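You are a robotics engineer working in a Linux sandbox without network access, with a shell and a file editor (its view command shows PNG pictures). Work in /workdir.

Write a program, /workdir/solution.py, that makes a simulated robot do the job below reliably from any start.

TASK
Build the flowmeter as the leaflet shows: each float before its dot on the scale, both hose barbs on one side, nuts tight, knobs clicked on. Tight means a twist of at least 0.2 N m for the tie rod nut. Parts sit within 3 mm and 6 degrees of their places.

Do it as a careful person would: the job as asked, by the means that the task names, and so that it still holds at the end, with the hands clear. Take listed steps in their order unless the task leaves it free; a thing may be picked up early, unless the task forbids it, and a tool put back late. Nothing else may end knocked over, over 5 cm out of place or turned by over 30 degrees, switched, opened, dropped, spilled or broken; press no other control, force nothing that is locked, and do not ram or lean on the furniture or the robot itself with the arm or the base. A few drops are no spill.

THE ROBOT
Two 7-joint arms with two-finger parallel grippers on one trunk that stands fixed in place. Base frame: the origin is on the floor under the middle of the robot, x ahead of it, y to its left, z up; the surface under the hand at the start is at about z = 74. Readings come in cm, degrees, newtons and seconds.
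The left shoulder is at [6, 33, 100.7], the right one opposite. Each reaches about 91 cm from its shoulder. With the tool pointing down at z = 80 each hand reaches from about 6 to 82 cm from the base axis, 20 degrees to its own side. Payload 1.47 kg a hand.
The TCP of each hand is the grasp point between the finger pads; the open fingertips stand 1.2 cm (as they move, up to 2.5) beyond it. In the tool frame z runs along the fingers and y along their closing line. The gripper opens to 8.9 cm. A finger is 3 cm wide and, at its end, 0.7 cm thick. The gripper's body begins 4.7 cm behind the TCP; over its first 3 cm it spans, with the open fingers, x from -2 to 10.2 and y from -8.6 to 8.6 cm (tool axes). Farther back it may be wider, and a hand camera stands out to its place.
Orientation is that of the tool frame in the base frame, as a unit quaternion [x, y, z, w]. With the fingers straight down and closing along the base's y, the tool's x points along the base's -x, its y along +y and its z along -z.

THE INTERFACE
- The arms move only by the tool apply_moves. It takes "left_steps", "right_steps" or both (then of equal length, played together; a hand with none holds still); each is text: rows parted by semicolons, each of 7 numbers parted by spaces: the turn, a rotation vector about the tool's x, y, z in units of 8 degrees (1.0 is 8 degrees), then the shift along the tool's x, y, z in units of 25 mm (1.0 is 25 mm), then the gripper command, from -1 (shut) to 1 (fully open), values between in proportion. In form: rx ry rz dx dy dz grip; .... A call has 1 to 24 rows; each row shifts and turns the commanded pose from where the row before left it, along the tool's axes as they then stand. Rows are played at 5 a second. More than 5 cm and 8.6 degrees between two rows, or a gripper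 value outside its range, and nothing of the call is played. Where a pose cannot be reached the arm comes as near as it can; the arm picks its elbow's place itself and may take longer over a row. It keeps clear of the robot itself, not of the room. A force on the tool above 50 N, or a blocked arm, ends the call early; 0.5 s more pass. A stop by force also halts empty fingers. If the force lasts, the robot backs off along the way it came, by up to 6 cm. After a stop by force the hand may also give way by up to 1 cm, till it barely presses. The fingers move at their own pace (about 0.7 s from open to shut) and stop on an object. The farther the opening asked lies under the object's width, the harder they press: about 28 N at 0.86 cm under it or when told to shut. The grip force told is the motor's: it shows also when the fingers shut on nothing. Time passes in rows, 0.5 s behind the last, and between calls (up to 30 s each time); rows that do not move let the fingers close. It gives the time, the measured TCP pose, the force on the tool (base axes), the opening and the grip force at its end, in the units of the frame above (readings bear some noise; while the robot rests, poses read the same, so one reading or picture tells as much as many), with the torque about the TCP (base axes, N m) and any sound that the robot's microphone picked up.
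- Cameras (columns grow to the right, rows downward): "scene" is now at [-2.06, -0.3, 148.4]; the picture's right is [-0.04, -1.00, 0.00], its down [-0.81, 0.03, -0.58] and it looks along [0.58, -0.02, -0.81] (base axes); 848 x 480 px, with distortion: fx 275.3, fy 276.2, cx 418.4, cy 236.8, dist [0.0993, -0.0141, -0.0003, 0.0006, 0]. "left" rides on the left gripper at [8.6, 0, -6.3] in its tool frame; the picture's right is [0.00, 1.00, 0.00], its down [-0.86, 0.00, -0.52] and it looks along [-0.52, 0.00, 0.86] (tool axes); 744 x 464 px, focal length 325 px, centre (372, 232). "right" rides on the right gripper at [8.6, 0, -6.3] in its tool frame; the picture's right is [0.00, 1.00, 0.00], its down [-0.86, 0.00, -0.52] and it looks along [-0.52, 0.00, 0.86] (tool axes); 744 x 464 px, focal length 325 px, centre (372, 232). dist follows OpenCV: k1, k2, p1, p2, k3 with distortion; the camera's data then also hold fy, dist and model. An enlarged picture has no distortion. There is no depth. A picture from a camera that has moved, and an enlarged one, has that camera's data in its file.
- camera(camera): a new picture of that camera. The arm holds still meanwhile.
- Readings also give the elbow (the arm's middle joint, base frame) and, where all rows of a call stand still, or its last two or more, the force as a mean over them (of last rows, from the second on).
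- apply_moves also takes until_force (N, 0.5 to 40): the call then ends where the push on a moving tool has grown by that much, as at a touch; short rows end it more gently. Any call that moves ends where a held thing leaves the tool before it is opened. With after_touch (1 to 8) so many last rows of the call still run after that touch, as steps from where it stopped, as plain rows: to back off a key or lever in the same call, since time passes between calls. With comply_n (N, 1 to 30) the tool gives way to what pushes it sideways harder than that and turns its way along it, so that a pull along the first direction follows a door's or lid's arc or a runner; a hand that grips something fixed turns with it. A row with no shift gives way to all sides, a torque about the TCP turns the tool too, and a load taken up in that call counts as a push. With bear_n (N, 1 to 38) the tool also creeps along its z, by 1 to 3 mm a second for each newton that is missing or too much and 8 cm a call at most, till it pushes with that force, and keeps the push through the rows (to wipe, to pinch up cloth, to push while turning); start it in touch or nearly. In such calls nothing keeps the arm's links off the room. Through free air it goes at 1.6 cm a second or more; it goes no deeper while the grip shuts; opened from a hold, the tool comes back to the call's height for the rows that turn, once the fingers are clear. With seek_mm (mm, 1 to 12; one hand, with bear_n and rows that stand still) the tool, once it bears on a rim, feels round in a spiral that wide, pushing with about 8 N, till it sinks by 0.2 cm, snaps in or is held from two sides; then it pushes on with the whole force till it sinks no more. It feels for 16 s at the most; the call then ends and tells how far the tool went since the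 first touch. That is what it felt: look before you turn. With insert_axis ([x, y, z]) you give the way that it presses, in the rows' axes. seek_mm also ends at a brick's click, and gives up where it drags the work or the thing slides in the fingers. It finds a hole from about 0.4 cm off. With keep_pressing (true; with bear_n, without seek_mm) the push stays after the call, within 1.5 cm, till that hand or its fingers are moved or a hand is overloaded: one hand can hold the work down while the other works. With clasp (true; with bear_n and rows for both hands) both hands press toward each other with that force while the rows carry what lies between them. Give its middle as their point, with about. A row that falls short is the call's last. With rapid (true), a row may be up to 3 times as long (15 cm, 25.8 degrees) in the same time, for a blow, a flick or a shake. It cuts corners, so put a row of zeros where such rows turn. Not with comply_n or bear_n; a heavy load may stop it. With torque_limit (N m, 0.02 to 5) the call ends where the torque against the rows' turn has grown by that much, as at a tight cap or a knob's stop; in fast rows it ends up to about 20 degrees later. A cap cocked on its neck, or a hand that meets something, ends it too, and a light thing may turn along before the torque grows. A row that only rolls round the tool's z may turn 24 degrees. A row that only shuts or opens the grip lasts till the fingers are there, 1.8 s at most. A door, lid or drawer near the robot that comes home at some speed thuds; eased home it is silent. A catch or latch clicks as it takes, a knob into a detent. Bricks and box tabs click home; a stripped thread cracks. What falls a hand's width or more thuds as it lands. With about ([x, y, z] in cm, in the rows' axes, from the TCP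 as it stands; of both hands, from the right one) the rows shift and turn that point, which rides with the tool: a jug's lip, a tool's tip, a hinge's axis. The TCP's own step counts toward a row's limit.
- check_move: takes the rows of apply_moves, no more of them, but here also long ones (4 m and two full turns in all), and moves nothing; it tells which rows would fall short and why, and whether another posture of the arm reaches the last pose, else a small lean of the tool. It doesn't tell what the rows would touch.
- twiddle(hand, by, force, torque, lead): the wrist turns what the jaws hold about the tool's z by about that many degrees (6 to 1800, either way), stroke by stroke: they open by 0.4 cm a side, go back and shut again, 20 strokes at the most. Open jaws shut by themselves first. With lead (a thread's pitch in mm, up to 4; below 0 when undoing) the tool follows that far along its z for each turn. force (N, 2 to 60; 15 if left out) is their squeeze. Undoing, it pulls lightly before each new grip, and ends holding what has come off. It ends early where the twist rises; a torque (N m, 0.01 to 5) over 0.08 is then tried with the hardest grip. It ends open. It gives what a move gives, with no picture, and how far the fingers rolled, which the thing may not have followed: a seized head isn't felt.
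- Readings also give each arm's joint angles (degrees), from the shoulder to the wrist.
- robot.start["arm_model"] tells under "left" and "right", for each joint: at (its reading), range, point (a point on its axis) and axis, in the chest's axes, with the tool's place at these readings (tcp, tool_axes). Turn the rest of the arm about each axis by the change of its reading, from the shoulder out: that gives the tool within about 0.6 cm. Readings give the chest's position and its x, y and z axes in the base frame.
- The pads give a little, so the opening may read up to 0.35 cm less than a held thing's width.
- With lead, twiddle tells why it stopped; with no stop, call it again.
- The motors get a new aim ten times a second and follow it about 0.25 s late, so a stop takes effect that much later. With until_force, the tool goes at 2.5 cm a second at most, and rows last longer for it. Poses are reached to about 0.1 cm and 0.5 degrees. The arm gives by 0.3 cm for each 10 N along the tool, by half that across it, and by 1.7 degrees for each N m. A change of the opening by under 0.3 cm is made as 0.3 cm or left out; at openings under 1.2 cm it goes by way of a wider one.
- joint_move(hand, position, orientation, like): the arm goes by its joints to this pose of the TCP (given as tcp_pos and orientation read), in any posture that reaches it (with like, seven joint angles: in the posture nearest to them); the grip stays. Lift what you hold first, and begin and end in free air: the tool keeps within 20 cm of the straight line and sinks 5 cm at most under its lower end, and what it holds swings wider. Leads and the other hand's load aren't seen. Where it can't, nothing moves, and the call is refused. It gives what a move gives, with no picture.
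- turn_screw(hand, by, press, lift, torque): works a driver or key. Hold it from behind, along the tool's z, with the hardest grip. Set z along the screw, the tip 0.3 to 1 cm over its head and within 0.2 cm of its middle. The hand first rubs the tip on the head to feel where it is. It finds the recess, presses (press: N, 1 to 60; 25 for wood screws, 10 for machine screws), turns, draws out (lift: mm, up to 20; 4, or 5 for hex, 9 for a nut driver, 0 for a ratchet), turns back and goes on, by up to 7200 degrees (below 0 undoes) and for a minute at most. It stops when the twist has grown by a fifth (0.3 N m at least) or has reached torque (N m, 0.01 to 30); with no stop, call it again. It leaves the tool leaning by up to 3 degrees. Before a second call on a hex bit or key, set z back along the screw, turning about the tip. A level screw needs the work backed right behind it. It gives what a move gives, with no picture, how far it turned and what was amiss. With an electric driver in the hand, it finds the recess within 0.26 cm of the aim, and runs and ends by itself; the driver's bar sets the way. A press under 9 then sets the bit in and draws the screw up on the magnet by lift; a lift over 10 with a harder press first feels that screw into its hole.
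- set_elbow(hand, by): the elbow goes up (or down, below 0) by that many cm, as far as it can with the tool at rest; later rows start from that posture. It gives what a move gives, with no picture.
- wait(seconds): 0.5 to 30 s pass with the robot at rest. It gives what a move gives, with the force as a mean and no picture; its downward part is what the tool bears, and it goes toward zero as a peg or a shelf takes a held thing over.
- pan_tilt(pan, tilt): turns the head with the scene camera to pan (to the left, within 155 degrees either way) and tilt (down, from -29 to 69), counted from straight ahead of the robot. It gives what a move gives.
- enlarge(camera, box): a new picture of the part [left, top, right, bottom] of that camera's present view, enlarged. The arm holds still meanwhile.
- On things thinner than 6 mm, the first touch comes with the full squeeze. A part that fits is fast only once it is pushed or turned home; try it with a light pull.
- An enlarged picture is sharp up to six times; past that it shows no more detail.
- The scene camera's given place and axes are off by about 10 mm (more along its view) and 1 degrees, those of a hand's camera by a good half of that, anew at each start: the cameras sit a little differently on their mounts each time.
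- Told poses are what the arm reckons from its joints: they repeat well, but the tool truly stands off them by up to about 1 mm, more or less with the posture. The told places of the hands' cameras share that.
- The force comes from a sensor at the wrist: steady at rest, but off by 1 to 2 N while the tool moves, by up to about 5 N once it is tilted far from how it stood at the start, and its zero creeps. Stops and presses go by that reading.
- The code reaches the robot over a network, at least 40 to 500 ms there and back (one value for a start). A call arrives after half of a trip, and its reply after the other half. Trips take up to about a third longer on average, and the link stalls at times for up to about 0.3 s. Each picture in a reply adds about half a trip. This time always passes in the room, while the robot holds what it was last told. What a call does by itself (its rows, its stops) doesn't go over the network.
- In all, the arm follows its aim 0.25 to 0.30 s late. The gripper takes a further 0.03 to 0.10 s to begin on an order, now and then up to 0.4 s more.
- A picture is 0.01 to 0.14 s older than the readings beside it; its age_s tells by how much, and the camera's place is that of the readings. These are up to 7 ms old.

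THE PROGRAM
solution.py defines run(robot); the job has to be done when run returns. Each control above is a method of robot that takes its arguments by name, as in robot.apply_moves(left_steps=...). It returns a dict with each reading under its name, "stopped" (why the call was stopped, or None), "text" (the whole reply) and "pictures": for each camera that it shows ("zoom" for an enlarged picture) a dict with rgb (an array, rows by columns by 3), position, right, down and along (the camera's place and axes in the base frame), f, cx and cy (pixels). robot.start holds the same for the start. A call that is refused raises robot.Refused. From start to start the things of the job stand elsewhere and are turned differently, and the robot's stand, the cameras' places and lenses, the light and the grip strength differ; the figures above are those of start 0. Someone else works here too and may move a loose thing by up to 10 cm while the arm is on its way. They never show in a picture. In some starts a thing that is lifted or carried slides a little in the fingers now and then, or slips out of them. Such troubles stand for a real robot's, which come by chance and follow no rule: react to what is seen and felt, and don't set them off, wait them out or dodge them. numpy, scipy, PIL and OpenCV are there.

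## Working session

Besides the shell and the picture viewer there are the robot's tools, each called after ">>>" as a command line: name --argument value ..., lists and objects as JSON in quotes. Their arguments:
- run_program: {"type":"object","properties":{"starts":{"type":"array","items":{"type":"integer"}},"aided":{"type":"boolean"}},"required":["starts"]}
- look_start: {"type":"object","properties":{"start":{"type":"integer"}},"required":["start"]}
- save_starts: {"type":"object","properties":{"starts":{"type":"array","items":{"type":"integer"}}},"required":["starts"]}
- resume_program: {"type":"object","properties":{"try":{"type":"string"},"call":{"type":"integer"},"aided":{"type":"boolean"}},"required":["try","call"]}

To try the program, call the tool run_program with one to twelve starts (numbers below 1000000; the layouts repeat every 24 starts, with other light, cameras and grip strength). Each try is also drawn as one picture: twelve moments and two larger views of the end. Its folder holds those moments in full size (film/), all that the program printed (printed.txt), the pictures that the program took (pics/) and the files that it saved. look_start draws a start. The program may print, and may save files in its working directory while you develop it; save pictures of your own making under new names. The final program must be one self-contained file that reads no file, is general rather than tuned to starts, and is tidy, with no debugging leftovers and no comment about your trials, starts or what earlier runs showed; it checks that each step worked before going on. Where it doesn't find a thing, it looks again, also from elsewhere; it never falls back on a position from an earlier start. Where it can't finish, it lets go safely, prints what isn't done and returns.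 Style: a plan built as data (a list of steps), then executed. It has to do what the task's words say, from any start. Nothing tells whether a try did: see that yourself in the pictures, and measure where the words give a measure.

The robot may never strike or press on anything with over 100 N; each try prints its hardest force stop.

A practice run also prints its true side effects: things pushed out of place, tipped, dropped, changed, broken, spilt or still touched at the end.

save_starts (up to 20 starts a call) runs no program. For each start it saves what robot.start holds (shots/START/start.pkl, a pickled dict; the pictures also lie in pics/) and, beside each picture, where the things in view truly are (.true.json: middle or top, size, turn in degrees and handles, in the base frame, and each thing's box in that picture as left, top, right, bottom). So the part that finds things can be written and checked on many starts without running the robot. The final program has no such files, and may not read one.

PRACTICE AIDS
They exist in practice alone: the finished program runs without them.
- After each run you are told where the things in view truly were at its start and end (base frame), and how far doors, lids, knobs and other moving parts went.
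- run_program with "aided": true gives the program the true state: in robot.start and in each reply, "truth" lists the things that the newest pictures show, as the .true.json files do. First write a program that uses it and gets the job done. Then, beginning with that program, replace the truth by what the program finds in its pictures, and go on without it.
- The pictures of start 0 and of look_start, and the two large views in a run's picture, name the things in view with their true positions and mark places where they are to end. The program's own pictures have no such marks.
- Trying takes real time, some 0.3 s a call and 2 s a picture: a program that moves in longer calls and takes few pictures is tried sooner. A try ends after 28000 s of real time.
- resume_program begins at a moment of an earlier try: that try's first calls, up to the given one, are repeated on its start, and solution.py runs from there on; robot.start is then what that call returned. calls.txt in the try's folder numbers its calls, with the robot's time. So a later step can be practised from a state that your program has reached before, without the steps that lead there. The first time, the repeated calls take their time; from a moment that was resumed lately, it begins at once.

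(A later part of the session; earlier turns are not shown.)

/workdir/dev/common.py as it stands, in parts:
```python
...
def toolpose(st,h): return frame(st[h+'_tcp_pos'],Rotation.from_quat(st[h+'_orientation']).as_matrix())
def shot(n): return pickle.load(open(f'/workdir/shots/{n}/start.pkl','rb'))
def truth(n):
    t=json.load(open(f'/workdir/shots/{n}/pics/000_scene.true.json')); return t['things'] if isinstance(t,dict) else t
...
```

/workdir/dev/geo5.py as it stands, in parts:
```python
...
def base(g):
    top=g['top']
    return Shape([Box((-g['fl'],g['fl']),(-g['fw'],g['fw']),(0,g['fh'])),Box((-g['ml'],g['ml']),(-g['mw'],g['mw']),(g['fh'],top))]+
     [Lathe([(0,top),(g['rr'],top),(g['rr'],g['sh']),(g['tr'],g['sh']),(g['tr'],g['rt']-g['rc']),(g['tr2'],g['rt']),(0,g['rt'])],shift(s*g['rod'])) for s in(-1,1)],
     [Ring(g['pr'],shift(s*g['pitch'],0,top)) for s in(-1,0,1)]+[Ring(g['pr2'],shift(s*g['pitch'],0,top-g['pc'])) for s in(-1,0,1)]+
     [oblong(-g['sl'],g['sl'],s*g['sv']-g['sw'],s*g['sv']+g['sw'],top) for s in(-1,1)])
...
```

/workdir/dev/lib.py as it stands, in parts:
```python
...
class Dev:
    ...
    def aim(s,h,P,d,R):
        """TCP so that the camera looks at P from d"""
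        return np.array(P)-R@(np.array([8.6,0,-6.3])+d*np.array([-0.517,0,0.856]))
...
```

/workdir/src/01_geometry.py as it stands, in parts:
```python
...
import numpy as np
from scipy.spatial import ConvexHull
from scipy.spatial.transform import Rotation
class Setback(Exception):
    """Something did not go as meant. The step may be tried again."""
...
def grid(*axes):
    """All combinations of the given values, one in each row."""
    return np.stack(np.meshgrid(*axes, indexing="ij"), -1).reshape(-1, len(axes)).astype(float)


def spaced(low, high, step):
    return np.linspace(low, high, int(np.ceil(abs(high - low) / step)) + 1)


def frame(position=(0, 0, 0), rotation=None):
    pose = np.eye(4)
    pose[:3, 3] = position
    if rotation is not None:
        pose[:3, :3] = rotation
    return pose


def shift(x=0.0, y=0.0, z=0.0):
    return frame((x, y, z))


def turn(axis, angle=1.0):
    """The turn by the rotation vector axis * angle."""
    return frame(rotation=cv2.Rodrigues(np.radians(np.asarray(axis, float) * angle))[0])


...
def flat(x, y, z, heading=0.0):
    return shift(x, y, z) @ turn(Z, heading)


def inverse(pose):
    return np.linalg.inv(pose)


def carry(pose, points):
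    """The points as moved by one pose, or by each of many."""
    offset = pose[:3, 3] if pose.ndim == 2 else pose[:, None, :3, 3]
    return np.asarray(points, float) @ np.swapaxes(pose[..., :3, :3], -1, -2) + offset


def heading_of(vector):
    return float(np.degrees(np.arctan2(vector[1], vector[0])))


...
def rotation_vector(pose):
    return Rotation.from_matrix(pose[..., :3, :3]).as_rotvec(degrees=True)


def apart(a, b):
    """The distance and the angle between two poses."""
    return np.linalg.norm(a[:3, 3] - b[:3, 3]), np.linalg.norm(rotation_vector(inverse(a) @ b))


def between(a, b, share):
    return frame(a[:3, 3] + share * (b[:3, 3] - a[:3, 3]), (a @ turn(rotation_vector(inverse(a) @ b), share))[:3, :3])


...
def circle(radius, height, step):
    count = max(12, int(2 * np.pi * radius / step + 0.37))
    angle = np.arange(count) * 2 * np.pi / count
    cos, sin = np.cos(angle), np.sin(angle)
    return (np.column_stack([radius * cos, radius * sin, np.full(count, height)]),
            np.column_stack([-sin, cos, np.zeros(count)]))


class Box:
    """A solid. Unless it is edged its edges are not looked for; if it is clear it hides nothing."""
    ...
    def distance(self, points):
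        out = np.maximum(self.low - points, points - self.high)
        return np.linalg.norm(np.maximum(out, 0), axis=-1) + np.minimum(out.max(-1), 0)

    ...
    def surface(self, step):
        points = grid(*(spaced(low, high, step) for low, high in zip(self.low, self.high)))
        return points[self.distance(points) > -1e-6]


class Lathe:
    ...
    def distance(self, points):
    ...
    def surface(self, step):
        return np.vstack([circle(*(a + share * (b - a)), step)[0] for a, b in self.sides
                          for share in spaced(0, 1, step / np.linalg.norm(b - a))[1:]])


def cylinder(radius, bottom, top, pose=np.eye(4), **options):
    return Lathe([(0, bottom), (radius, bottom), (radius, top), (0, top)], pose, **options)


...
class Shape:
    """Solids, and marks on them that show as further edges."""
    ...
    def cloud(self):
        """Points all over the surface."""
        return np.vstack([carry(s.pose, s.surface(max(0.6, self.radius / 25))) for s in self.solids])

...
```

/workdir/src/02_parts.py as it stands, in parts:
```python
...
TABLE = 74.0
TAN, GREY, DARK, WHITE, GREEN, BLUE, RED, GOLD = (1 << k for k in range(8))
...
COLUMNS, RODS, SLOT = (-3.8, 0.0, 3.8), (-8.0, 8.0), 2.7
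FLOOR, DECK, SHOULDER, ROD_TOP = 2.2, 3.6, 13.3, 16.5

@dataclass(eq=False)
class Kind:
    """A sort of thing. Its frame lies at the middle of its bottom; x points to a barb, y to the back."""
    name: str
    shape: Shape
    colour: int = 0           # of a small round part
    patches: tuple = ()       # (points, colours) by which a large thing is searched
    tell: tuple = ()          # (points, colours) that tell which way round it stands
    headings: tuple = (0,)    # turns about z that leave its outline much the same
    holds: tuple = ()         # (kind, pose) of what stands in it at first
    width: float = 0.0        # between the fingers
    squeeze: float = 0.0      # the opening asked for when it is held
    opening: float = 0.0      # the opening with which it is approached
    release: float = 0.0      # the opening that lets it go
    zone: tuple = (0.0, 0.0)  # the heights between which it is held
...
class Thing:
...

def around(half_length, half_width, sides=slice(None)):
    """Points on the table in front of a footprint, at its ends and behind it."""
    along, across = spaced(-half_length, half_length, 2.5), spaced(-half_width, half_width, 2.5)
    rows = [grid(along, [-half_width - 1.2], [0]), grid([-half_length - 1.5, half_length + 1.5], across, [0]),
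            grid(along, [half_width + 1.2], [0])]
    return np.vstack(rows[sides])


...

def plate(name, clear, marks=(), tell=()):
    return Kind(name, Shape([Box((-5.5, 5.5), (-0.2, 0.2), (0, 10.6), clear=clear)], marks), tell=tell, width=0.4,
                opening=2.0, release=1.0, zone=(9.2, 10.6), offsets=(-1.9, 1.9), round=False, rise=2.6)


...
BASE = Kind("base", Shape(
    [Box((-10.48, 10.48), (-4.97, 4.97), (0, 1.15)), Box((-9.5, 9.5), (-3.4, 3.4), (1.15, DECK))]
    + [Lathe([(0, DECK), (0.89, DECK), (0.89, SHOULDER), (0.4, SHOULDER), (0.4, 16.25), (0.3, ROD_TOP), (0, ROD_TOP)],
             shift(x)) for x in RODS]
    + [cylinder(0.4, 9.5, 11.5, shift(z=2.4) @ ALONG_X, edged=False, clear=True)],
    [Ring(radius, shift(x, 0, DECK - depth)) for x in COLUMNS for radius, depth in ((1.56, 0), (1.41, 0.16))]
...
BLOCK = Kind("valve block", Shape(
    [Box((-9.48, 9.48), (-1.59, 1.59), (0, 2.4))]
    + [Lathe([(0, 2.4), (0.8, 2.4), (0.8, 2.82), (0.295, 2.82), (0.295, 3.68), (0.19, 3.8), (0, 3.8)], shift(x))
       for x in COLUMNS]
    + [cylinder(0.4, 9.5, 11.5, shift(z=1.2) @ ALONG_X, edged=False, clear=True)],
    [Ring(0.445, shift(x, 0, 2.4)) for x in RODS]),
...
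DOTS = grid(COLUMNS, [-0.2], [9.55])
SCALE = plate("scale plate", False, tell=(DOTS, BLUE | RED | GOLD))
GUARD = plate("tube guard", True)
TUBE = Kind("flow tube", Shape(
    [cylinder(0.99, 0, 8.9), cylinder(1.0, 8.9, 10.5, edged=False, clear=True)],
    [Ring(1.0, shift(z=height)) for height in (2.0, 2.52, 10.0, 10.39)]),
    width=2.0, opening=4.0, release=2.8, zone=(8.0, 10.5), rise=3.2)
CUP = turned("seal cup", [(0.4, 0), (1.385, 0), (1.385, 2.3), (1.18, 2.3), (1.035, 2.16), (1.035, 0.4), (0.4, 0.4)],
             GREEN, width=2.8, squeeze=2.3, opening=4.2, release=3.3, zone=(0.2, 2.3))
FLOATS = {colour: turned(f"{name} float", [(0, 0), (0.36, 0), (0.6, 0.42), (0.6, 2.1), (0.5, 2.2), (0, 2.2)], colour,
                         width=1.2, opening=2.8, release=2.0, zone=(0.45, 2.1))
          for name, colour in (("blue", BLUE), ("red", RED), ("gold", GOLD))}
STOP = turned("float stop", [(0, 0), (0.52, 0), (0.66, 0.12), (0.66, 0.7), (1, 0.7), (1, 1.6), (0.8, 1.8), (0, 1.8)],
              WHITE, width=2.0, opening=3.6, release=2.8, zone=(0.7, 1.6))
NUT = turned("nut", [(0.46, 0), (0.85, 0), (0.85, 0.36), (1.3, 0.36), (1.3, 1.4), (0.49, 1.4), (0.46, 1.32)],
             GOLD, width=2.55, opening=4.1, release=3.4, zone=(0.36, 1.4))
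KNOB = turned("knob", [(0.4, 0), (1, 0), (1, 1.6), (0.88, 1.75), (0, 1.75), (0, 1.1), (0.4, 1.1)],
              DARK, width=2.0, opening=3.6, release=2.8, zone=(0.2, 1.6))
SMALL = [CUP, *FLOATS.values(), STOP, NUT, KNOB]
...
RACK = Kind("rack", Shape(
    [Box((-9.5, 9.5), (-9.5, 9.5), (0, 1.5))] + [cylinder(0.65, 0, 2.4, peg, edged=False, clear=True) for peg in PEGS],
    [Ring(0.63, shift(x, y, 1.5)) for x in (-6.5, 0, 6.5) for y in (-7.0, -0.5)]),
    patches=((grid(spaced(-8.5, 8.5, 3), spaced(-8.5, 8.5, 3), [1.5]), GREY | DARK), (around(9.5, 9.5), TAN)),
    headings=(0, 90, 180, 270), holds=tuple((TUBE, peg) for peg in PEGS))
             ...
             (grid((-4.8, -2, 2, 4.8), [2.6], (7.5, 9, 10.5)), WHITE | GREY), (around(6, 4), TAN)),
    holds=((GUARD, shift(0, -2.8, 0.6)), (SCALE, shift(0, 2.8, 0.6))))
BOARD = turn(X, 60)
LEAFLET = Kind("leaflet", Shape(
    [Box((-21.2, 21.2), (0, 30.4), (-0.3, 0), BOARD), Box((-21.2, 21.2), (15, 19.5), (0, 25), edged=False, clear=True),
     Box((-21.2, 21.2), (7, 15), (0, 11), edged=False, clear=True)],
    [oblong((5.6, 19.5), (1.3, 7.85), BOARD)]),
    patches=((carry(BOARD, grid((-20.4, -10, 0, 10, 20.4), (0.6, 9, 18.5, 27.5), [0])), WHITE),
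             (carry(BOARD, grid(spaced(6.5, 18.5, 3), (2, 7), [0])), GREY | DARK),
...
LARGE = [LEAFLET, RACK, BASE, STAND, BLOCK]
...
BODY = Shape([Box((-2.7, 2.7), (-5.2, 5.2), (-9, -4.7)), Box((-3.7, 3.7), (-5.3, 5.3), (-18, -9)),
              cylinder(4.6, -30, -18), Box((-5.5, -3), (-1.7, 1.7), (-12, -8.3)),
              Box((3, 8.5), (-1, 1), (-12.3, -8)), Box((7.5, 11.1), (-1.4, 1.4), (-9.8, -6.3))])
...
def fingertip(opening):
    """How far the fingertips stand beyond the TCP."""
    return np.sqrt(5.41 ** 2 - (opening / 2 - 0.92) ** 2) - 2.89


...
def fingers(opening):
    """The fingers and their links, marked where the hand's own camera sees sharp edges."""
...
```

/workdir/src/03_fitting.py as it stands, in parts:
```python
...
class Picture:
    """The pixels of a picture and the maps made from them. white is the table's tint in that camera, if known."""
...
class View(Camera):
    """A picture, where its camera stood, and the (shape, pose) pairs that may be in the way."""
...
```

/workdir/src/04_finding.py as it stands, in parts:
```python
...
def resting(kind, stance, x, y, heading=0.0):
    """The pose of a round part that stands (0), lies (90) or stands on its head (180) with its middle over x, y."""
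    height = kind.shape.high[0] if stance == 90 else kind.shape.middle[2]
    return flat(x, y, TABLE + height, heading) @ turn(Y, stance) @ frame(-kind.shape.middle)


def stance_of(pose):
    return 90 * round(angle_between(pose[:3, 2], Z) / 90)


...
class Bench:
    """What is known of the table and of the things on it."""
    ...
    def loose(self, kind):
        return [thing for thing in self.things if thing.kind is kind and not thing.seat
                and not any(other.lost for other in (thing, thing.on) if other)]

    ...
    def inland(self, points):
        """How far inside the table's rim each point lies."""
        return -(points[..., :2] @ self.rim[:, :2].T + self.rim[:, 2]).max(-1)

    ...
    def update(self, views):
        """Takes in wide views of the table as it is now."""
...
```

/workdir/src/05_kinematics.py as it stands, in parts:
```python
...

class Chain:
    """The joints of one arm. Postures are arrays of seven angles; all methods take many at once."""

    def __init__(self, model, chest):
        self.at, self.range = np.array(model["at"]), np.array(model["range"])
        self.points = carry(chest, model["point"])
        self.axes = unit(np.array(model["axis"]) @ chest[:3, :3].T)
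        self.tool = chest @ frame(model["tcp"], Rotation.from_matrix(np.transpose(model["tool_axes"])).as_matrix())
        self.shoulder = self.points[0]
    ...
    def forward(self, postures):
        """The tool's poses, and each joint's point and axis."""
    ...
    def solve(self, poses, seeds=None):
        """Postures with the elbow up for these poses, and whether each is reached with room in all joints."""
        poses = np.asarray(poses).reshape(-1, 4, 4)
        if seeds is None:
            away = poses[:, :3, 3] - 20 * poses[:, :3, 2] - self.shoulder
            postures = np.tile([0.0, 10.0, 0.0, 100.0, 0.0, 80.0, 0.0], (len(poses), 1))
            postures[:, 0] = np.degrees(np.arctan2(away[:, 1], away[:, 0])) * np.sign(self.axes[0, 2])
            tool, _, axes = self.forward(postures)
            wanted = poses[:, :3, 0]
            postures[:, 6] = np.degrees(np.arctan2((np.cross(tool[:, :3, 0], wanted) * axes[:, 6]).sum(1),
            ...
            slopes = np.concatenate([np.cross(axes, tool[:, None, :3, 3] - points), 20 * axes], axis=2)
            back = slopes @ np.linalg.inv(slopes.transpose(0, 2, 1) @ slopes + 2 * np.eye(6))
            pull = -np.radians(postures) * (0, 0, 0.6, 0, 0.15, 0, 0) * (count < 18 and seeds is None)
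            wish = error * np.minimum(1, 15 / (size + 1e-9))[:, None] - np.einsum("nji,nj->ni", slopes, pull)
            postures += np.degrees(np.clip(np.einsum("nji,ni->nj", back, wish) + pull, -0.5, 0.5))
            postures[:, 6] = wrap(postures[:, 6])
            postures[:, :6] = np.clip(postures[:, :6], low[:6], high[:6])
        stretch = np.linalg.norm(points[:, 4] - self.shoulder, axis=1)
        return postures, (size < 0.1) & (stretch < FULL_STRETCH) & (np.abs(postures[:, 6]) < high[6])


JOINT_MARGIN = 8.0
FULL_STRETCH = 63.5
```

```bash
cd /workdir; python - <<'E'
p='src/02_parts.py'; s=open(p).read()
s=s.replace("    holds=((GUARD, shift(0, -2.8, 0.6)), (SCALE, shift(0, 2.8, 0.6))))","    tell=(np.vstack([DOTS + (x, 2.8, 0.6) for x in (-0.3, 0, 0.3)]), BLUE | RED | GOLD),\n    holds=((GUARD, shift(0, -2.8, 0.6)), (SCALE, shift(0, 2.8, 0.6))))")
s=s.replace('''def plate(name, clear, marks=(), tell=()):
    return Kind(name, Shape([Box((-5.5, 5.5), (-0.2, 0.2), (0, 10.6), clear=clear)], marks), tell=tell, width=0.4,
                opening=2.0, release=1.0, zone=(9.2, 10.6), offsets=(-1.9, 1.9), round=False, rise=2.6)''','''def plate(name, clear):
    return Kind(name, Shape([Box((-5.5, 5.5), (-0.2, 0.2), (0, 10.6), clear=clear)]), width=0.4, opening=2.0,
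                release=1.3, zone=(9.2, 10.6), offsets=(-1.9, 1.9), round=False, rise=2.6)''')
s=s.replace('SCALE = plate("scale plate", False, tell=(DOTS, BLUE | RED | GOLD))\nGUARD = plate("tube guard", True)','SCALE, GUARD = plate("scale plate", False), plate("tube guard", True)')
s=s.replace('''def around(''','''@dataclass(eq=False)
class Seat:
    """A place for a part. Heights count from the table."""
    kind: Kind
    place: tuple         # where the part ends up, in the base's frame
    mouth: float         # the height at which it meets what takes it
    level: float         # the fingers stay above this height...
    rim: float = np.inf  # ...within this distance of the part's axis
    into: Kind = None    # the part that takes it, if not the base
    drop: float = 0.0    # how far above its end it is let go
    lean: float = 40.0   # how far the hand may lean


def around(''')
open(p,'w').write(s)
p='src/05_kinematics.py'; s=open(p).read()
s=s.replace('''

JOINT_MARGIN = 8.0
FULL_STRETCH = 63.5
''','')
s=s.replace('''class Chain:''','''JOINT_MARGIN = 8.0
FULL_STRETCH = 63.5


class Chain:''')
s=s.replace('''        """Postures with the elbow up for these poses, and whether each is reached with room in all joints."""''','''        """Postures with the elbow up for these poses, and the strain of each: infinite if it is out of reach."""''')
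s=s.replace('''        return postures, (size < 0.1) & (stretch < FULL_STRETCH) & (np.abs(postures[:, 6]) < high[6])''','''        spare = np.minimum(postures - low, high - postures)
        strain = 2 * (np.maximum(stretch - 55, 0) / 8) ** 2 + (np.maximum(1 - spare[:, 3:] / 45, 0) ** 2).sum(1)
        reached = (size < 0.1) & (stretch < FULL_STRETCH) & (spare[:, 6] > 15)
        return postures, np.where(reached, strain + (postures[:, 4] / 90) ** 2, np.inf)''')
open(p,'w').write(s)
E
cat > src/06_planning.py <<'E'


# ---------------------------------------------------------------- planning

SPINS = np.array([turn(Z, angle) for angle in range(0, 360, 15)])
LOOK_HEIGHT = 4.5
PAD_EDGE = np.vstack([grid(spaced(-1.57, 1.57, 0.3), [0], [0]), grid((-1.57, 1.57), [0], spaced(-3, 0, 0.3))])


@dataclass
class Goal:
    """A part is to be let go in one of these poses. It gets there from above, by way of the hover height."""
    poses: np.ndarray
    level: float = TABLE
    rim: float = np.inf
    lean: float = 65.0
    hover: float = 2.5


@dataclass
class Transfer:
    """One hand takes a thing at the pose pick, carries it in the pose hold, and lets it go at the pose place."""
    cost: float
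    arm: "Arm"
    thing: Thing
    hold: np.ndarray
    pick: np.ndarray
    place: np.ndarray
    goal: Goal


def spun(kind, pose):
    """The poses that are the same to a part and leave the fingers' closing line level."""
    poses = pose @ SPINS if kind.round else pose[None]
    return poses[np.abs(poses[:, 2, 1]) < max(0.2, np.abs(poses[:, 2, 1]).min() + 0.01)]


def seat_goal(seat, base):
    pose = base @ shift(*seat.place) @ shift(z=seat.drop)
    return Goal(spun(seat.kind, pose), base[2, 3] + seat.level, seat.rim, seat.lean,
                seat.mouth - seat.place[2] - seat.drop + 2.2)


def lean_of(poses):
    return np.degrees(np.arccos(np.clip(-poses[..., 2, 2], -1, 1)))


class Space:
    """The room that things, the table and the robot's shoulders leave to an arm."""

    def __init__(self, bench, arms, without=()):
        self.things = bench.cloud(without)
        column = cylinder(10, 62, 108).surface(2.5)
        self.cloud = np.vstack([self.things] + [column + arm.chain.shoulder * (1, 1, 0) for arm in arms])

    def gap(self, shape, pose, above=-np.inf, within=3.0):
        """How near a shape comes to anything that is higher than above."""
        points = self.cloud[(np.linalg.norm(self.cloud - carry(pose, shape.middle), axis=1) < shape.radius + within)
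                            & (self.cloud[:, 2] > above)]
        points = (points - pose[:3, 3]) @ pose[:3, :3]
        points = points[np.all((points > shape.low - within) & (points < shape.high + within), axis=1)]
        to_table = carry(pose, shape.corners)[:, 2].min() - TABLE if above < TABLE - 1 else within
        return min(shape.distance(points).min(initial=within), to_table)

    def arm_gap(self, chain, posture):
        """How near the forearm and the wrist come to things or to the table."""
        joints = chain.forward(posture[None])[1][0]
        centres = joints[4] + spaced(0, 1, 0.34)[:, None] * (joints[3] - joints[4])
        to_things = np.linalg.norm(self.things[::5, None] - centres, axis=2).min(initial=20)
        return min(to_things, centres[:, 2].min() - TABLE) - 6.5

    def at_work(self, pose, opening):
        """The hand's least gap where it comes straight down to work. The fingers may come close to what is below."""
        tips = carry(pose, fingers(opening).corners)[:, 2].min()
        return min(self.gap(fingers(opening), pose, above=tips - 0.05), self.gap(BODY, pose) - 0.6)

    def under_way(self, pose, opening, load):
        """The least gap of the hand and of what it holds."""
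        shapes = [(fingers(opening), pose), (BODY, pose)] + ([(load.kind.shape, pose @ load.pose)] if load else [])
        return min(self.gap(shape, at) for shape, at in shapes)


def best_hold(kind, pitch, limits):
    """The hold with that pitch that gets the most of a part between the pads, and that length.

    Each limit (the part's pose, level, rim) keeps the pads above that level within rim of the part's axis.
    """
    pitched = turn(Y, 180 + pitch)
    tips = grid(spaced(-1.6, 1.6, 0.08), [0], spaced(kind.zone[0] - 0.8, kind.zone[1] + 0.6, 0.05))
    edges = tips[:, None] + carry(pitched, PAD_EDGE)
    free = np.ones(len(tips), bool)
    for pose, level, rim in limits:
        free &= ((edges @ pose[2, :3] + pose[2, 3] > level + 0.17) | (np.abs(edges[..., 0]) > rim)).all(1)
    axis = (grid([0], [0], spaced(*kind.zone, 0.05)) - tips[:, None]) @ pitched[:3, :3]
    covered = (np.abs(axis[..., 0]) < 1.35) & (axis[..., 2] < -0.1) & (axis[..., 2] > -3.6)
    lengths = 0.05 * covered.sum(1) * free
    middles = (axis * covered[..., None]).sum(1) / np.maximum(covered.sum(1), 1)[:, None]
    best = np.argmax(np.minimum(lengths, 1) + 0.3 * lengths - 0.2 * np.abs(middles[:, 0]) + 0.05 * middles[:, 2])
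    return inverse(frame(tips[best]) @ pitched @ shift(z=-fingertip(kind.width))), lengths[best]


def grips(thing, goal):
    """The ways to hold a thing for a goal, each as (cost, hold, the hand's poses at the start, those at the goal)."""
    kind, starts = thing.kind, spun(thing.kind, thing.pose)
    if kind in (SCALE, GUARD):
        starts = np.array([thing.pose @ turn(X, roll) for roll in (0, -4.5, 4.5)])
    for flip, pitch in grid((0,) if kind.round else (0, 180), np.arange(-180, 180, 7.5)):
        facing = turn(Z, flip) @ turn(Y, 180 + pitch)
        begin, end = starts[lean_of(starts @ facing) < 65], goal.poses[lean_of(goal.poses @ facing) < goal.lean]
        if not len(begin) or not len(end):
            continue
        hold, length = best_hold(kind, pitch, [(begin[0] @ turn(Z, flip), TABLE, np.inf),
                                               (end[0] @ turn(Z, flip), goal.level, goal.rim)])
        for offset in kind.offsets if length > 0.45 else ():
            held = hold @ turn(Z, flip) @ shift(-offset)
            if BODY.distance(carry(held, kind.shape.cloud)).min() > 0.5:
                cost = 2 * max(0, 1 - length) + 0.1 * abs(offset)
                yield cost, held, begin @ inverse(held), end @ inverse(held)


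def strains(arm, poses, raised):
    """Postures for these poses and their strain, which is infinite unless the hand can also rise from there."""
    postures, strain = np.zeros((len(poses), 7)), np.full(len(poses), np.inf)
    near = np.linalg.norm(poses[:, :3, 3] - 24.7 * poses[:, :3, 2] - arm.chain.shoulder, axis=1) < FULL_STRETCH + 8
    if near.any():
        postures[near], low = arm.chain.solve(poses[near])
        strain[near] = (low + arm.chain.solve(shift(z=raised) @ poses[near], postures[near])[1]) / 2
    return postures, strain


def cheapest(space, arm, poses, postures, costs, opening, bound):
    """The best of these poses once the room for the hand is counted, as (cost, pose)."""
    best = (bound, None)
    for index in np.argsort(costs):
        if costs[index] >= best[0]:
            break
        gap = space.at_work(poses[index], opening)
        cost = costs[index] + 2.5 * max(0, 1.2 - gap) ** 2
        if gap > 0.1 and cost < best[0] and space.arm_gap(arm.chain, postures[index]) > 1.5:
            best = (cost, poses[index])
    return best


def plan_transfer(bench, arms, thing, goal, shunned=(), bound=25.0):
    """The best way for one hand to bring a thing to a goal, or None. Hand poses near shunned ones cost more."""
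    kind, ways, best, options = thing.kind, list(grips(thing, goal)), None, []
    if not ways:
        return None
    space = Space(bench, arms, [thing])
    for arm in arms:
        ends = []
        for column, raised, easy_lean in ((2, LOOK_HEIGHT, 35), (3, goal.hover, 22)):
            poses = np.concatenate([way[column] for way in ways])
            postures, costs = strains(arm, poses, raised)
            costs += (lean_of(poses) / easy_lean) ** 2 + 25 * np.abs(poses[:, 2, 1])
            costs += 0.002 * np.abs(postures[:, 6] - arm.posture[6])
            for pose in shunned:
                costs += 2.0 * ((np.linalg.norm(poses[:, :3, 3] - pose[:3, 3], axis=1) < 9)
                                & (np.linalg.norm(rotation_vector(inverse(pose) @ poses), axis=1) < 35))
            cuts = np.cumsum([len(way[column]) for way in ways])[:-1]
            ends.append(zip(*(np.split(values, cuts) for values in (poses, postures, costs))))
        options += [(way[0] + 0.4 * arm.parked, arm, way[1], picks, places) for way, picks, places in zip(ways, *ends)]
    options.sort(key=lambda option: option[0] + option[3][2].min() + option[4][2].min())
    for cost, arm, hold, picks, places in options:
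        if cost + picks[2].min() + places[2].min() >= bound:
            break
        placing, place = cheapest(space, arm, *places, kind.release, bound - cost - picks[2].min())
        if place is not None:
            picking, pick = cheapest(space, arm, *picks, kind.opening, bound - cost - placing)
            if pick is not None:
                bound = cost + placing + picking
                best = Transfer(bound, arm, thing, hold, pick, place, goal)
    return best


def free_spots(bench, arms, thing, toward, keep_out=np.zeros((0, 3))):
    """Bare places where a thing may be put down on its way, the handiest first."""
    spots = GROUND[bench.bare & (bench.inland(GROUND) > 5 + thing.kind.shape.radius)][::7]
    taken = np.vstack([bench.cloud([thing])[::3], keep_out])
    free = cKDTree(taken[:, :2]).query(spots[:, :2])[0] - thing.kind.shape.radius
    costs = 0.3 * np.maximum(0, 9 - free) ** 1.5 + 0.02 * np.linalg.norm(spots - thing.middle, axis=1)
    for point in (thing.middle, toward):
        shoulder = min((arm.chain.shoulder for arm in arms), key=lambda shoulder: np.linalg.norm(shoulder - point))
        costs += ((np.linalg.norm((spots - shoulder)[:, :2], axis=1) - 50) / 12) ** 2
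    costs[free < 2.5] = np.inf
    for _ in range(8):
        if np.isfinite(costs).any():
            spot = spots[np.argmin(costs)]
            costs[np.linalg.norm(spots - spot, axis=1) < 6] = np.inf
            yield spot


def table_goal(kind, stance, spot, heading=0.0):
    return Goal(spun(kind, resting(kind, stance, *spot[:2], heading)))


def plan_detour(bench, arms, thing, goal, shunned=()):
    """A transfer on the table that brings a round part nearer to its goal, or nearer to standing upright."""
    kind, stance = thing.kind, max(0, stance_of(thing.pose) - 90)
    for spot in free_spots(bench, arms, thing, goal.poses[0, :3, 3]):
        options = []
        for heading in range(0, 360 if stance else 1, 45):
            first = plan_transfer(bench, arms, thing, table_goal(kind, stance, spot, heading), shunned)
            if first:
                was, thing.pose = thing.pose, first.place @ first.hold
                second = plan_transfer(bench, arms, thing, table_goal(kind, 0, spot) if stance else goal)
                thing.pose = was
                options += [(first.cost + second.cost, first)] if second else []
        if options:
            return min(options, key=lambda option: option[0])[1]
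    return None


def plan_route(space, arm, goal, opening):
    """Legs, each a list of poses, that take the hand from where it is to the goal: up, across and down."""
    def gap(pose):
        return space.under_way(pose, opening, arm.load)

    def climb(pose, posture, height):
        """A pose at that height that is reached in a straight line, and its posture."""
        rise, need = max(0.0, height - pose[2, 3]), np.clip(gap(pose) - 0.35, 0.05, 1.2)
        vias = np.array([shift(*offset, rise) @ pose for offset in SIDESTEPS])
        postures, strain = arm.chain.solve(vias, posture)
        for index in np.argsort(strain + np.linalg.norm(SIDESTEPS, axis=1) / 2)[:min(12, np.isfinite(strain).sum())]:
            shares = spaced(0, 1, 1.5 / (apart(pose, vias[index])[0] + 1e-3))[1:]
            if gap(vias[index]) > 2 and all(gap(between(pose, vias[index], share)) > need for share in shares):
                return vias[index], postures[index]
        return None

    end, strain = arm.chain.solve(goal)
    if np.isinf(strain[0]):
        raise Setback("a pose is out of reach")
    lowest = max(goal[2, 3], arm.aim[2, 3]) if arm.load else TABLE + ROD_TOP + 5
    for height in lowest + np.array([0, 2, 4, 6, 8, 11, 14, 17, 21, 26]):
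        up, down = climb(arm.aim, arm.posture, height), climb(goal, end[0], height)
        if not up or not down:
            continue
        postures = up[1] + spaced(0, 1, 3 / (np.abs(down[1] - up[1]).max() + 1))[1:-1, None] * (down[1] - up[1])
        across = list(arm.chain.forward(postures)[0])
        if all(gap(pose) > 2 for pose in across) and all(space.arm_gap(arm.chain, q) > 2 for q in postures[::3]):
            return [[up[0]], across + [down[0]], [goal]]
    raise Setback("there is no free way for the hand")


SIDESTEPS = np.vstack([[0, 0]] + [circle(radius, 0, 100)[0][:, :2] for radius in (3, 6, 10, 15)])
E
sed -i 's/^from scipy.spatial import ConvexHull$/from scipy.spatial import ConvexHull, cKDTree/' src/01_geometry.py
cat > dev/mkbench.py <<'E'
exec(open('/workdir/dev/common.py').read())
cal=pickle.load(open('tmp/cal0.pkl','rb'))
out={}
for n in range(24):
    S=shot(n)
    vs=[View(Picture(S['pictures'][h]),toolpose(S,h)@cal[n,h],[(fingers(8.87),toolpose(S,h))]) for h in('left','right')]
    B=Bench(); B.update(vs); T=truth(n); L=[]
    for th in B.things:
        if th.kind in(LEAFLET,NUT,KNOB) or th.kind is STOP and sum(x['name']=='float stop' for x in T)<3: L.append((th.kind.name,th.pose))
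    tubes=np.array([x['centre'] for x in T if x['name']=='flow tube']); 
    r=B.one(RACK).pose; r=frame(np.r_[(tubes.mean(0)-6.5*r[:3,1])[:2],74],r[:3,:3]); L.append(('rack',r))
    g={x['name']:x for x in T}
    c=(np.array(g['scale plate']['centre'])+g['tube guard']['centre'])/2; L.append(('stand',flat(c[0],c[1],74,g['scale plate']['yaw'])))
    x=g['flowmeter base']; L.append(('base',flat(*x['centre'][:2],74,x['yaw'])@shift(-.5)))
    x=g['valve block']; L.append(('valve block',flat(*x['centre'][:2],74,x['yaw'])@shift(-1)))
    for x in T:
        k=[k for k in SMALL if k.name==x['name']]
        if k and k[0] not in (NUT,KNOB): L.append((x['name'],resting(k[0],90*round(x['tilt']/90),*x['centre'][:2],x['yaw'])))
    out[n]=(L,B.rim)
pickle.dump(out,open('tmp/benches.pkl','wb'))
E
cat > dev/fake.py <<'E'
exec(open('/workdir/dev/common.py').read())
KINDS={k.name:k for k in SMALL+LARGE}
class FakeArm:
    def __init__(s,S,h):
        s.side=h; s.chain=Chain(S['arm_model'][h],frame(S['chest position'],np.array(S['chest axes']).T)); s.posture=np.array([0,10,0,100,0,80,0.]); s.aim=s.chain.forward(s.posture[None])[0][0]; s.parked=True; s.load=None
def layout(n):
    L,rim=pickle.load(open('/workdir/tmp/benches.pkl','rb'))[n]; B=Bench(); B.rim=rim; B.bare=B.inland(GROUND)>0
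    for name,p in L:
        k=KINDS[name]; t=Thing(k,p)
        if k.colour and any(o.kind.colour and np.linalg.norm(o.middle-t.middle)<2 for o in B.things): continue
        B.things+=[t]+[Thing(h,p@q,t) for h,q in k.holds]
    S=shot(n); return B,[FakeArm(S,h) for h in('left','right')]
E
cat > dev/t3.py <<'E'
exec(open('/workdir/dev/fake.py').read())
def seats():
    return ([Seat(CUP,(x,0,FLOOR),DECK,DECK,drop=.35) for x in COLUMNS]+[Seat(TUBE,(x,0,2.6),4.5,4.5,into=CUP) for x in COLUMNS]
     +[Seat(k,(x,0,5.2),13.1,13.1,1.15,TUBE,7.3,50) for k,x in zip(FLOATS.values(),COLUMNS)]+[Seat(STOP,(x,0,12.4),13.1,13.1,1.15,TUBE) for x in COLUMNS]
     +[Seat(GUARD,(0,-SLOT,FLOOR),DECK,DECK),Seat(SCALE,(0,SLOT,FLOOR),DECK,DECK),Seat(BLOCK,(0,0,SHOULDER),ROD_TOP,13.3)]
     +[Seat(NUT,(x,0,15.7),ROD_TOP,16.5,drop=.7,lean=1) for x in RODS]+[Seat(KNOB,(x,0,16.2),17.1,16.5,into=BLOCK,drop=.3,lean=25) for x in COLUMNS])
for n in map(int,sys.argv[1:]):
    B,arms=layout(n); base=B.one(BASE); out=[]; t0=time.time()
    for s in seats():
        g=seat_goal(s,base.pose); c=B.loose(s.kind)
        if not c: out.append(s.kind.name[:4]+':missing'); B.things.append(Thing(s.kind,base.pose@shift(*s.place),base,s)); continue
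        ps=[p for p in(plan_transfer(B,arms,t,g) for t in c) if p]; tag=''
        if ps: p=min(ps,key=lambda p:p.cost); th=p.thing
        else:
            th=c[0]; p=None
            for k in range(3 if s.kind.colour else 0):
                d=plan_detour(B,arms,th,g)
                if not d: break
                tag+='[%s %.0f/%.0f %.1f]'%(d.arm.side[0],lean_of(d.pick),lean_of(d.place),d.cost); th.pose=d.place@d.hold; p=plan_transfer(B,arms,th,g)
                if p: break
        if p:
            a=p.arm; a.aim=shift(z=s.kind.rise)@p.pick; a.posture=a.chain.solve(a.aim)[0][0]; a.load=Thing(s.kind,p.hold)
            try: r=plan_route(Space(B,arms,[th]),a,shift(z=g.hover)@p.place,s.kind.width); rt='h%.0f'%r[0][0][2,3]
            except Setback: rt='NOROUTE'
            a.load=None
        out.append(s.kind.name.split()[-1][:4]+':'+tag+('%s %.0f/%.0f %.1f %s'%(p.arm.side[0],lean_of(p.pick),lean_of(p.place),p.cost,rt) if p else 'FAIL'))
        th.pose=base.pose@shift(*s.place); th.on=base; th.seat=s
    print(n,base.pose[:2,3].round(),round(heading_of(base.pose[:3,0])),'%.0fs'%(time.time()-t0),' | '.join(out),flush=True)
E
python dev/mkbench.py >/dev/null; (python dev/t3.py 0 1 2 3 > tmp/a.txt 2>&1 &  python dev/t3.py 4 5 6 7 > tmp/b.txt 2>&1; wait); cat tmp/a.txt tmp/b.txt
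```

```text
0 [53. -3.] 98 17s cup:r 23/23 4.7 h98 | cup:r 7/7 2.0 h86 | cup:l 23/23 6.2 h98 | tube:l 0/0 0.6 h99 | tube:l 0/0 0.5 h102 | tube:l 0/0 0.5 h105 | floa:FAIL | floa:l 8/7 0.6 h93 | floa:l 0/0 0.4 h97 | stop:l 0/0 1.3 h93 | stop:l 0/0 1.3 h95 | stop:r 0/0 1.3 h97 | guar:r 0/0 3.0 h105 | plat:r 0/0 3.0 h105 | bloc:r 0/0 0.8 h95 | nut:r 0/0 0.4 h96 | nut:r 0/0 0.4 h98 | knob:r 0/0 0.5 h96 | knob:r 0/0 0.5 h98 | knob:r 8/8 1.1 h98
1 [52. -5.] 120 14s cup:r 23/23 4.8 h98 | cup:l 8/8 1.6 h88 | cup:l 23/23 4.8 h86 | tube:l 7/7 0.6 h93 | tube:l 0/0 0.5 h99 | tube:l 0/0 0.6 h102 | floa:r 0/0 0.5 h95 | floa:l 0/0 0.5 h93 | floa:l 0/0 1.2 h97 | stop:l 0/0 1.3 h93 | stop:l 0/0 1.2 h93 | stop:l 0/0 1.2 h93 | guar:r 0/0 3.1 h105 | plat:r 0/0 3.1 h91 | bloc:l 0/0 0.7 h95 | nut:r 0/0 0.4 h96 | nut:missing | knob:r 0/0 0.4 h96 | knob:r 0/0 1.0 h98 | knob:missing
2 [61.  1.] -4 21s cup:l 23/23 5.4 h98 | cup:l 8/7 1.6 h92 | cup:[r 8/8 3.2]l 23/23 4.9 h98 | tube:l 0/0 0.5 h99 | tube:l 0/0 0.6 h91 | tube:l 7/7 0.8 h91 | floa:l 0/0 1.2 h93 | floa:l 8/7 0.6 h93 | floa:l 8/7 0.9 h93 | stop:l 0/0 1.1 h93 | stop:l 0/0 1.4 h93 | stop:l 7/7 1.8 h93 | guar:r 0/0 3.1 h99 | plat:r 0/0 3.4 h105 | bloc:l 7/7 1.3 h96 | nut:l 0/0 0.4 h96 | nut:FAIL | knob:l 0/0 0.7 h96 | knob:l 7/7 0.9 h98 | knob:r 15/15 1.9 h96
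3 [54.  2.] -90 14s cup:l 23/23 4.8 h90 | cup:r 8/8 1.8 h98 | cup:r 23/23 5.1 h95 | tube:l 0/0 0.6 h105 | tube:l 0/0 0.5 h105 | tube:l 0/0 0.6 h102 | floa:r 0/0 0.5 h93 | floa:r 0/0 0.4 h93 | floa:r 0/0 0.6 h93 | stop:r 0/0 1.1 h93 | stop:r 0/0 1.1 h95 | stop:r 0/0 1.2 h95 | guar:r 0/0 2.8 h93 | plat:r 0/0 2.8 h91 | bloc:l 0/0 0.9 h95 | nut:l 0/0 0.4 h98 | nut:missing | knob:r 0/0 0.6 h96 | knob:missing | knob:missing
4 [68.  8.] -119 16s cup:l 30/30 6.4 h92 | cup:[r 15/15 3.3]l 8/7 2.8 h98 | cup:[r 7/8 0.7]l 23/23 5.4 h98 | tube:l 7/7 1.3 h105 | tube:l 7/7 1.4 h102 | tube:l 0/0 1.4 h91 | floa:l 7/7 1.2 h93 | floa:l 7/7 2.1 h93 | floa:l 7/7 1.1 h93 | stop:l 8/7 2.3 h97 | stop:l 23/23 2.9 h97 | stop:l 30/30 5.7 h97 | guar:r 7/7 5.3 h105 | plat:FAIL | bloc:l 8/8 2.1 h96 | nut:FAIL | nut:[r 30/30 4.6]l 0/0 1.7 h96 | knob:l 15/15 1.7 h96 | knob:r 22/22 3.2 h96 | knob:r 23/22 2.6 h96
5 [49. 14.] -97 13s cup:l 23/23 4.7 h98 | cup:l 7/8 1.7 h90 | cup:r 23/23 5.4 h98 | tube:l 0/0 0.6 h105 | tube:l 0/0 0.5 h105 | tube:l 0/0 0.6 h95 | floa:r 7/8 1.0 h93 | floa:r 8/8 0.8 h93 | floa:l 8/8 1.1 h95 | stop:l 0/0 1.3 h93 | stop:l 0/0 1.2 h93 | stop:l 0/0 1.5 h95 | guar:l 0/0 2.8 h105 | plat:l 0/0 2.9 h91 | bloc:r 7/8 0.9 h96 | nut:l 0/0 0.9 h96 | nut:r 0/0 0.5 h96 | knob:l 0/0 0.6 h96 | knob:r 7/8 0.6 h96 | knob:r 0/0 0.5 h96
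6 [ 51. -10.] 113 15s cup:r 23/23 4.8 h98 | cup:r 8/8 1.8 h98 | cup:r 23/23 5.2 h90 | tube:r 0/0 0.6 h105 | tube:l 0/0 0.5 h102 | tube:l 0/0 0.5 h102 | floa:r 0/0 0.5 h97 | floa:r 0/0 0.4 h97 | floa:l 0/0 0.4 h95 | stop:r 0/0 1.3 h93 | stop:l 0/0 1.2 h93 | stop:l 0/0 1.2 h95 | guar:r 0/0 3.1 h105 | plat:r 0/0 3.1 h105 | bloc:r 8/8 1.7 h96 | nut:r 0/0 0.7 h96 | nut:missing | knob:r 0/0 0.5 h96 | knob:l 8/8 0.6 h96 | knob:r 0/0 0.8 h96
7 [71.  3.] -169 13s cup:l 23/23 6.0 NOROUTE | cup:[r 7/7 1.3]l 15/15 5.9 h98 | cup:[r 22/22 2.9]l 30/30 7.1 h98 | tube:l 22/22 2.4 h91 | tube:l 15/15 1.8 h91 | tube:l 0/0 2.2 h91 | floa:l 23/22 2.6 h93 | floa:l 23/22 2.0 h93 | floa:l 7/7 1.2 h93 | stop:l 23/22 3.8 h93 | stop:r 22/22 3.5 h93 | stop:l 7/7 2.7 h93 | guar:FAIL | plat:r 8/7 4.9 h91 | bloc:l 15/15 2.2 h98 | nut:FAIL | nut:r 0/0 1.7 h96 | knob:l 22/22 3.1 h98 | knob:r 22/22 2.8 h96 | knob:r 23/22 2.9 h98
```

```bash
cd /workdir; cut -c1-330 runs/010_start3/printed.txt | tail -32; cut -c1-420 runs/011_start3/printed.txt | tail -22; df -h /workdir | tail -1; du -sh runs
```

```text
up t267 [55.79, -21.22, 89.44] F [0.2, 0.3, -1.1] M [-0.05, 0.04, -0.01] w 0.39 gf 26.1 
  probe 89.50:-1(0,1) 89.38:-1(0,0) 89.36:2(-0,-0) 89.36:4(-1,-1) 89.35:5(-1,-1) 89.34:7(-1,-2)
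 t287 [56.5, 1.85, 89.33] F [0.1, 0.6, -0.6] M [-0.08, 0.02, -0.01] w 0.99 gf 0.1 
[('scale plate', [56.4, 1.8, 82.2], -90.0, 8)]
[('scale plate', [56.4, 1.8, 82.2], -90.0, 8)]
grip t305 [50.13, -21.77, 86.4] F [0.1, 0.5, -0.5] M [-0.08, 0.02, -0.01] w 0.39 gf 25.9 
up t309 [50.2, -21.78, 89.43] F [0.6, 0.9, -1.1] M [-0.13, 0.1, -0.01] w 0.39 gf 25.9 
  probe 89.53:-1(0,0) 89.37:-1(0,1) 89.20:-1(0,1) 89.09:-1(-0,1) 88.87:-1(-0,0) 88.75:-1(0,1) 88.61:-1(0,0) 88.52:-1(-0,0) 88.35:-1(0,0) 88.13:-1(-0,1) 88.05:-0(0,1) 88.04:2(-0,0) 88.02:5(-1,-1) 88.02:6(-0,-1)
 t339 [51.01, 1.84, 88.01] F [0.2, 0.6, -0.5] M [-0.07, 0.06, 0.0] w 0.99 gf 0.0 
[('tube guard', [51.0, 1.8, 81.5], -90.0, 0)]
grip t357 [36.27, -4.97, 77.03] F [0.1, 0.6, -0.3] M [-0.08, 0.02, 0.01] w 0.0 gf 22.7 
up t361 [36.24, -4.97, 80.07] F [-0.4, 0.7, -0.5] M [-0.1, -0.03, 0.0] w 0.0 gf 22.5 
 t376 [53.68, 1.8, 91.23] F [-0.2, 0.4, -0.5] M [-0.04, -0.02, -0.01] w 0.0 gf 23.0 
  probe 91.18:-0(0,0) 90.93:0(-0,0) 90.88:-0(0,0) 90.68:-0(0,0) 90.70:2(0,0) 90.68:4(-0,-0) 90.68:7(-1,-0) 90.68:9(-0,-1) 90.68:10(-1,-1) 90.68:13(-1,-1)
 t390 [53.8, 1.88, 90.68] F [-0.5, 0.4, -0.6] M [-0.05, -0.06, -0.01] w 4.0 gf 0.1 
[('valve block', [33.4, 3.4, 75.9], -174.0, 0)]
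grip t408 [32.82, -12.68, 76.73] F [-0.2, 0.5, -0.5] M [-0.07, -0.03, -0.01] w 2.53 gf 28.1 
up t411 [32.87, -12.75, 79.69] F [-0.1, 0.8, -0.9] M [-0.12, 0.0, -0.01] w 2.53 gf 27.8 
  probe 93.25:-0(-0,-0) 93.15:1(-1,-2) 93.15:3(-2,-3) 93.15:6(-3,-4)
tw t477 [53.69, -6.22, 92.91] F [0.0, 0.6, -0.3] M [-0.08, 0.02, 0.0] w 3.84 gf 0.3 ['fingers rolled: 720.0', 'strokes: 6']
.0, 1.0]]
 [16.1, 17.0, 15.0, 102.3, -5.1, 61.3, 33.2]
tw t528 [53.74, -6.21, 92.67] F [-0.1, 0.7, -0.2] M [-0.11, 0.0, 0.0] w 3.84 gf 0.0 ['fingers rolled: 720.0', 'strokes: 6']
.0, 1.0]]
 [19.3, 17.1, 11.3, 102.2, -3.8, 61.2, 32.7]
tw t578 [53.64, -6.21, 92.33] F [0.1, 0.5, -0.3] M [-0.07, 0.03, 0.0] w 3.8 gf 0.1 ['fingers rolled: 720.0', 'strokes: 6']
.0, 1.0]]
 [20.1, 17.7, 10.3, 101.7, -3.1, 61.9, 32.1]
grip t596 [25.98, -11.0, 77.01] F [0.0, 0.5, -0.2] M [-0.08, 0.02, 0.01] w 1.96 gf 28.0 
up t599 [26.0, -11.06, 79.99] F [0.1, 0.6, -0.4] M [-0.1, 0.03, 0.0] w 1.96 gf 28.1 
  probe 93.72:-0(0,0) 93.58:-0(0,1) 93.35:-0(0,1) 93.30:-0(0,0) 93.07:-0(-0,0) 92.95:-0(-0,0) 92.78:-0(-0,0) 92.66:-0(-0,0) 92.46:-0(0,0) 92.39:-0(0,0) 92.21:-0(0,0) 92.04:-0(0,1) 91.91:-0(0,1) 91.71:-0(0,1) 91.63:-0(0,0) 91.39:-0(0,1) 91.32:-0(0,0) 91.22:1(0,0) 91.22:3(-0,-0) 91.21:5(0,0) 91.25:7(-1,-0) 91.20:9(-1,-0) 91.12:10(
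  probe 91.23:15(-1,0) 91.20:13(-1,0) 91.20:11(-0,0) 91.23:9(0,0) 91.24:7(-0,1) 91.24:5(1,1) 91.23:3(0,1) 91.21:2(1,1) 91.25:0(0,1) 91.43:-1(0,0) 91.56:-0(0,0) 91.76:-0(0,1) 91.90:-0(0,1) 92.04:-0(0,1) 92.26:-0(0,1) 92.34:-0(-0,1) 92.46:-1(-0,0) 92.63:-0(0,0) 92.74:-1(0,0) 92.92:-0(-0,1)
left_orientation: [1.0, -0.001, -0.002, -0.001]
left_force: [0.3, 0.3, -0.2]
left_mean force: [0.17, 0.47, -0.2]
left_moment: [-0.03, 0.04, 0.01]
left_width: 2.97
left_gripper_force: 0.0
left_joint angles: [10.7, -27.5, -11.1, 130.1, -5.3, 77.2, 2.0]
left_elbow: [-2.61, 35.7, 129.1]
right_tcp_pos: [53.68, -6.22, 92.9]
right_orientation: [-0.496, 0.868, -0.002, -0.009]
right_force: [0.0, 0.6, -0.3]
right_mean force: [0.02, 0.53, -0.43]
right_moment: [-0.1, 0.02, 0.01]
right_width: 3.84
right_gripper_force: 0.0
right_joint angles: [29.5, 17.2, -0.1, 101.0, -0.3, 62.7, 150.1]
right_elbow: [17.92, -26.3, 127.12]
chest position: [-0.02, 0.0, 100.69]
chest axes: [[1.0, 0.0, 0.0], [0.0, 1.0, 0.0], [0.0, 0.0, 1.0]]
head pan, tilt: [4.9, 56.8]
fingers rolled: 1020.0
strokes: 7
/dev/vda        252G  1.8G   80G   3% /
271M	runs
```

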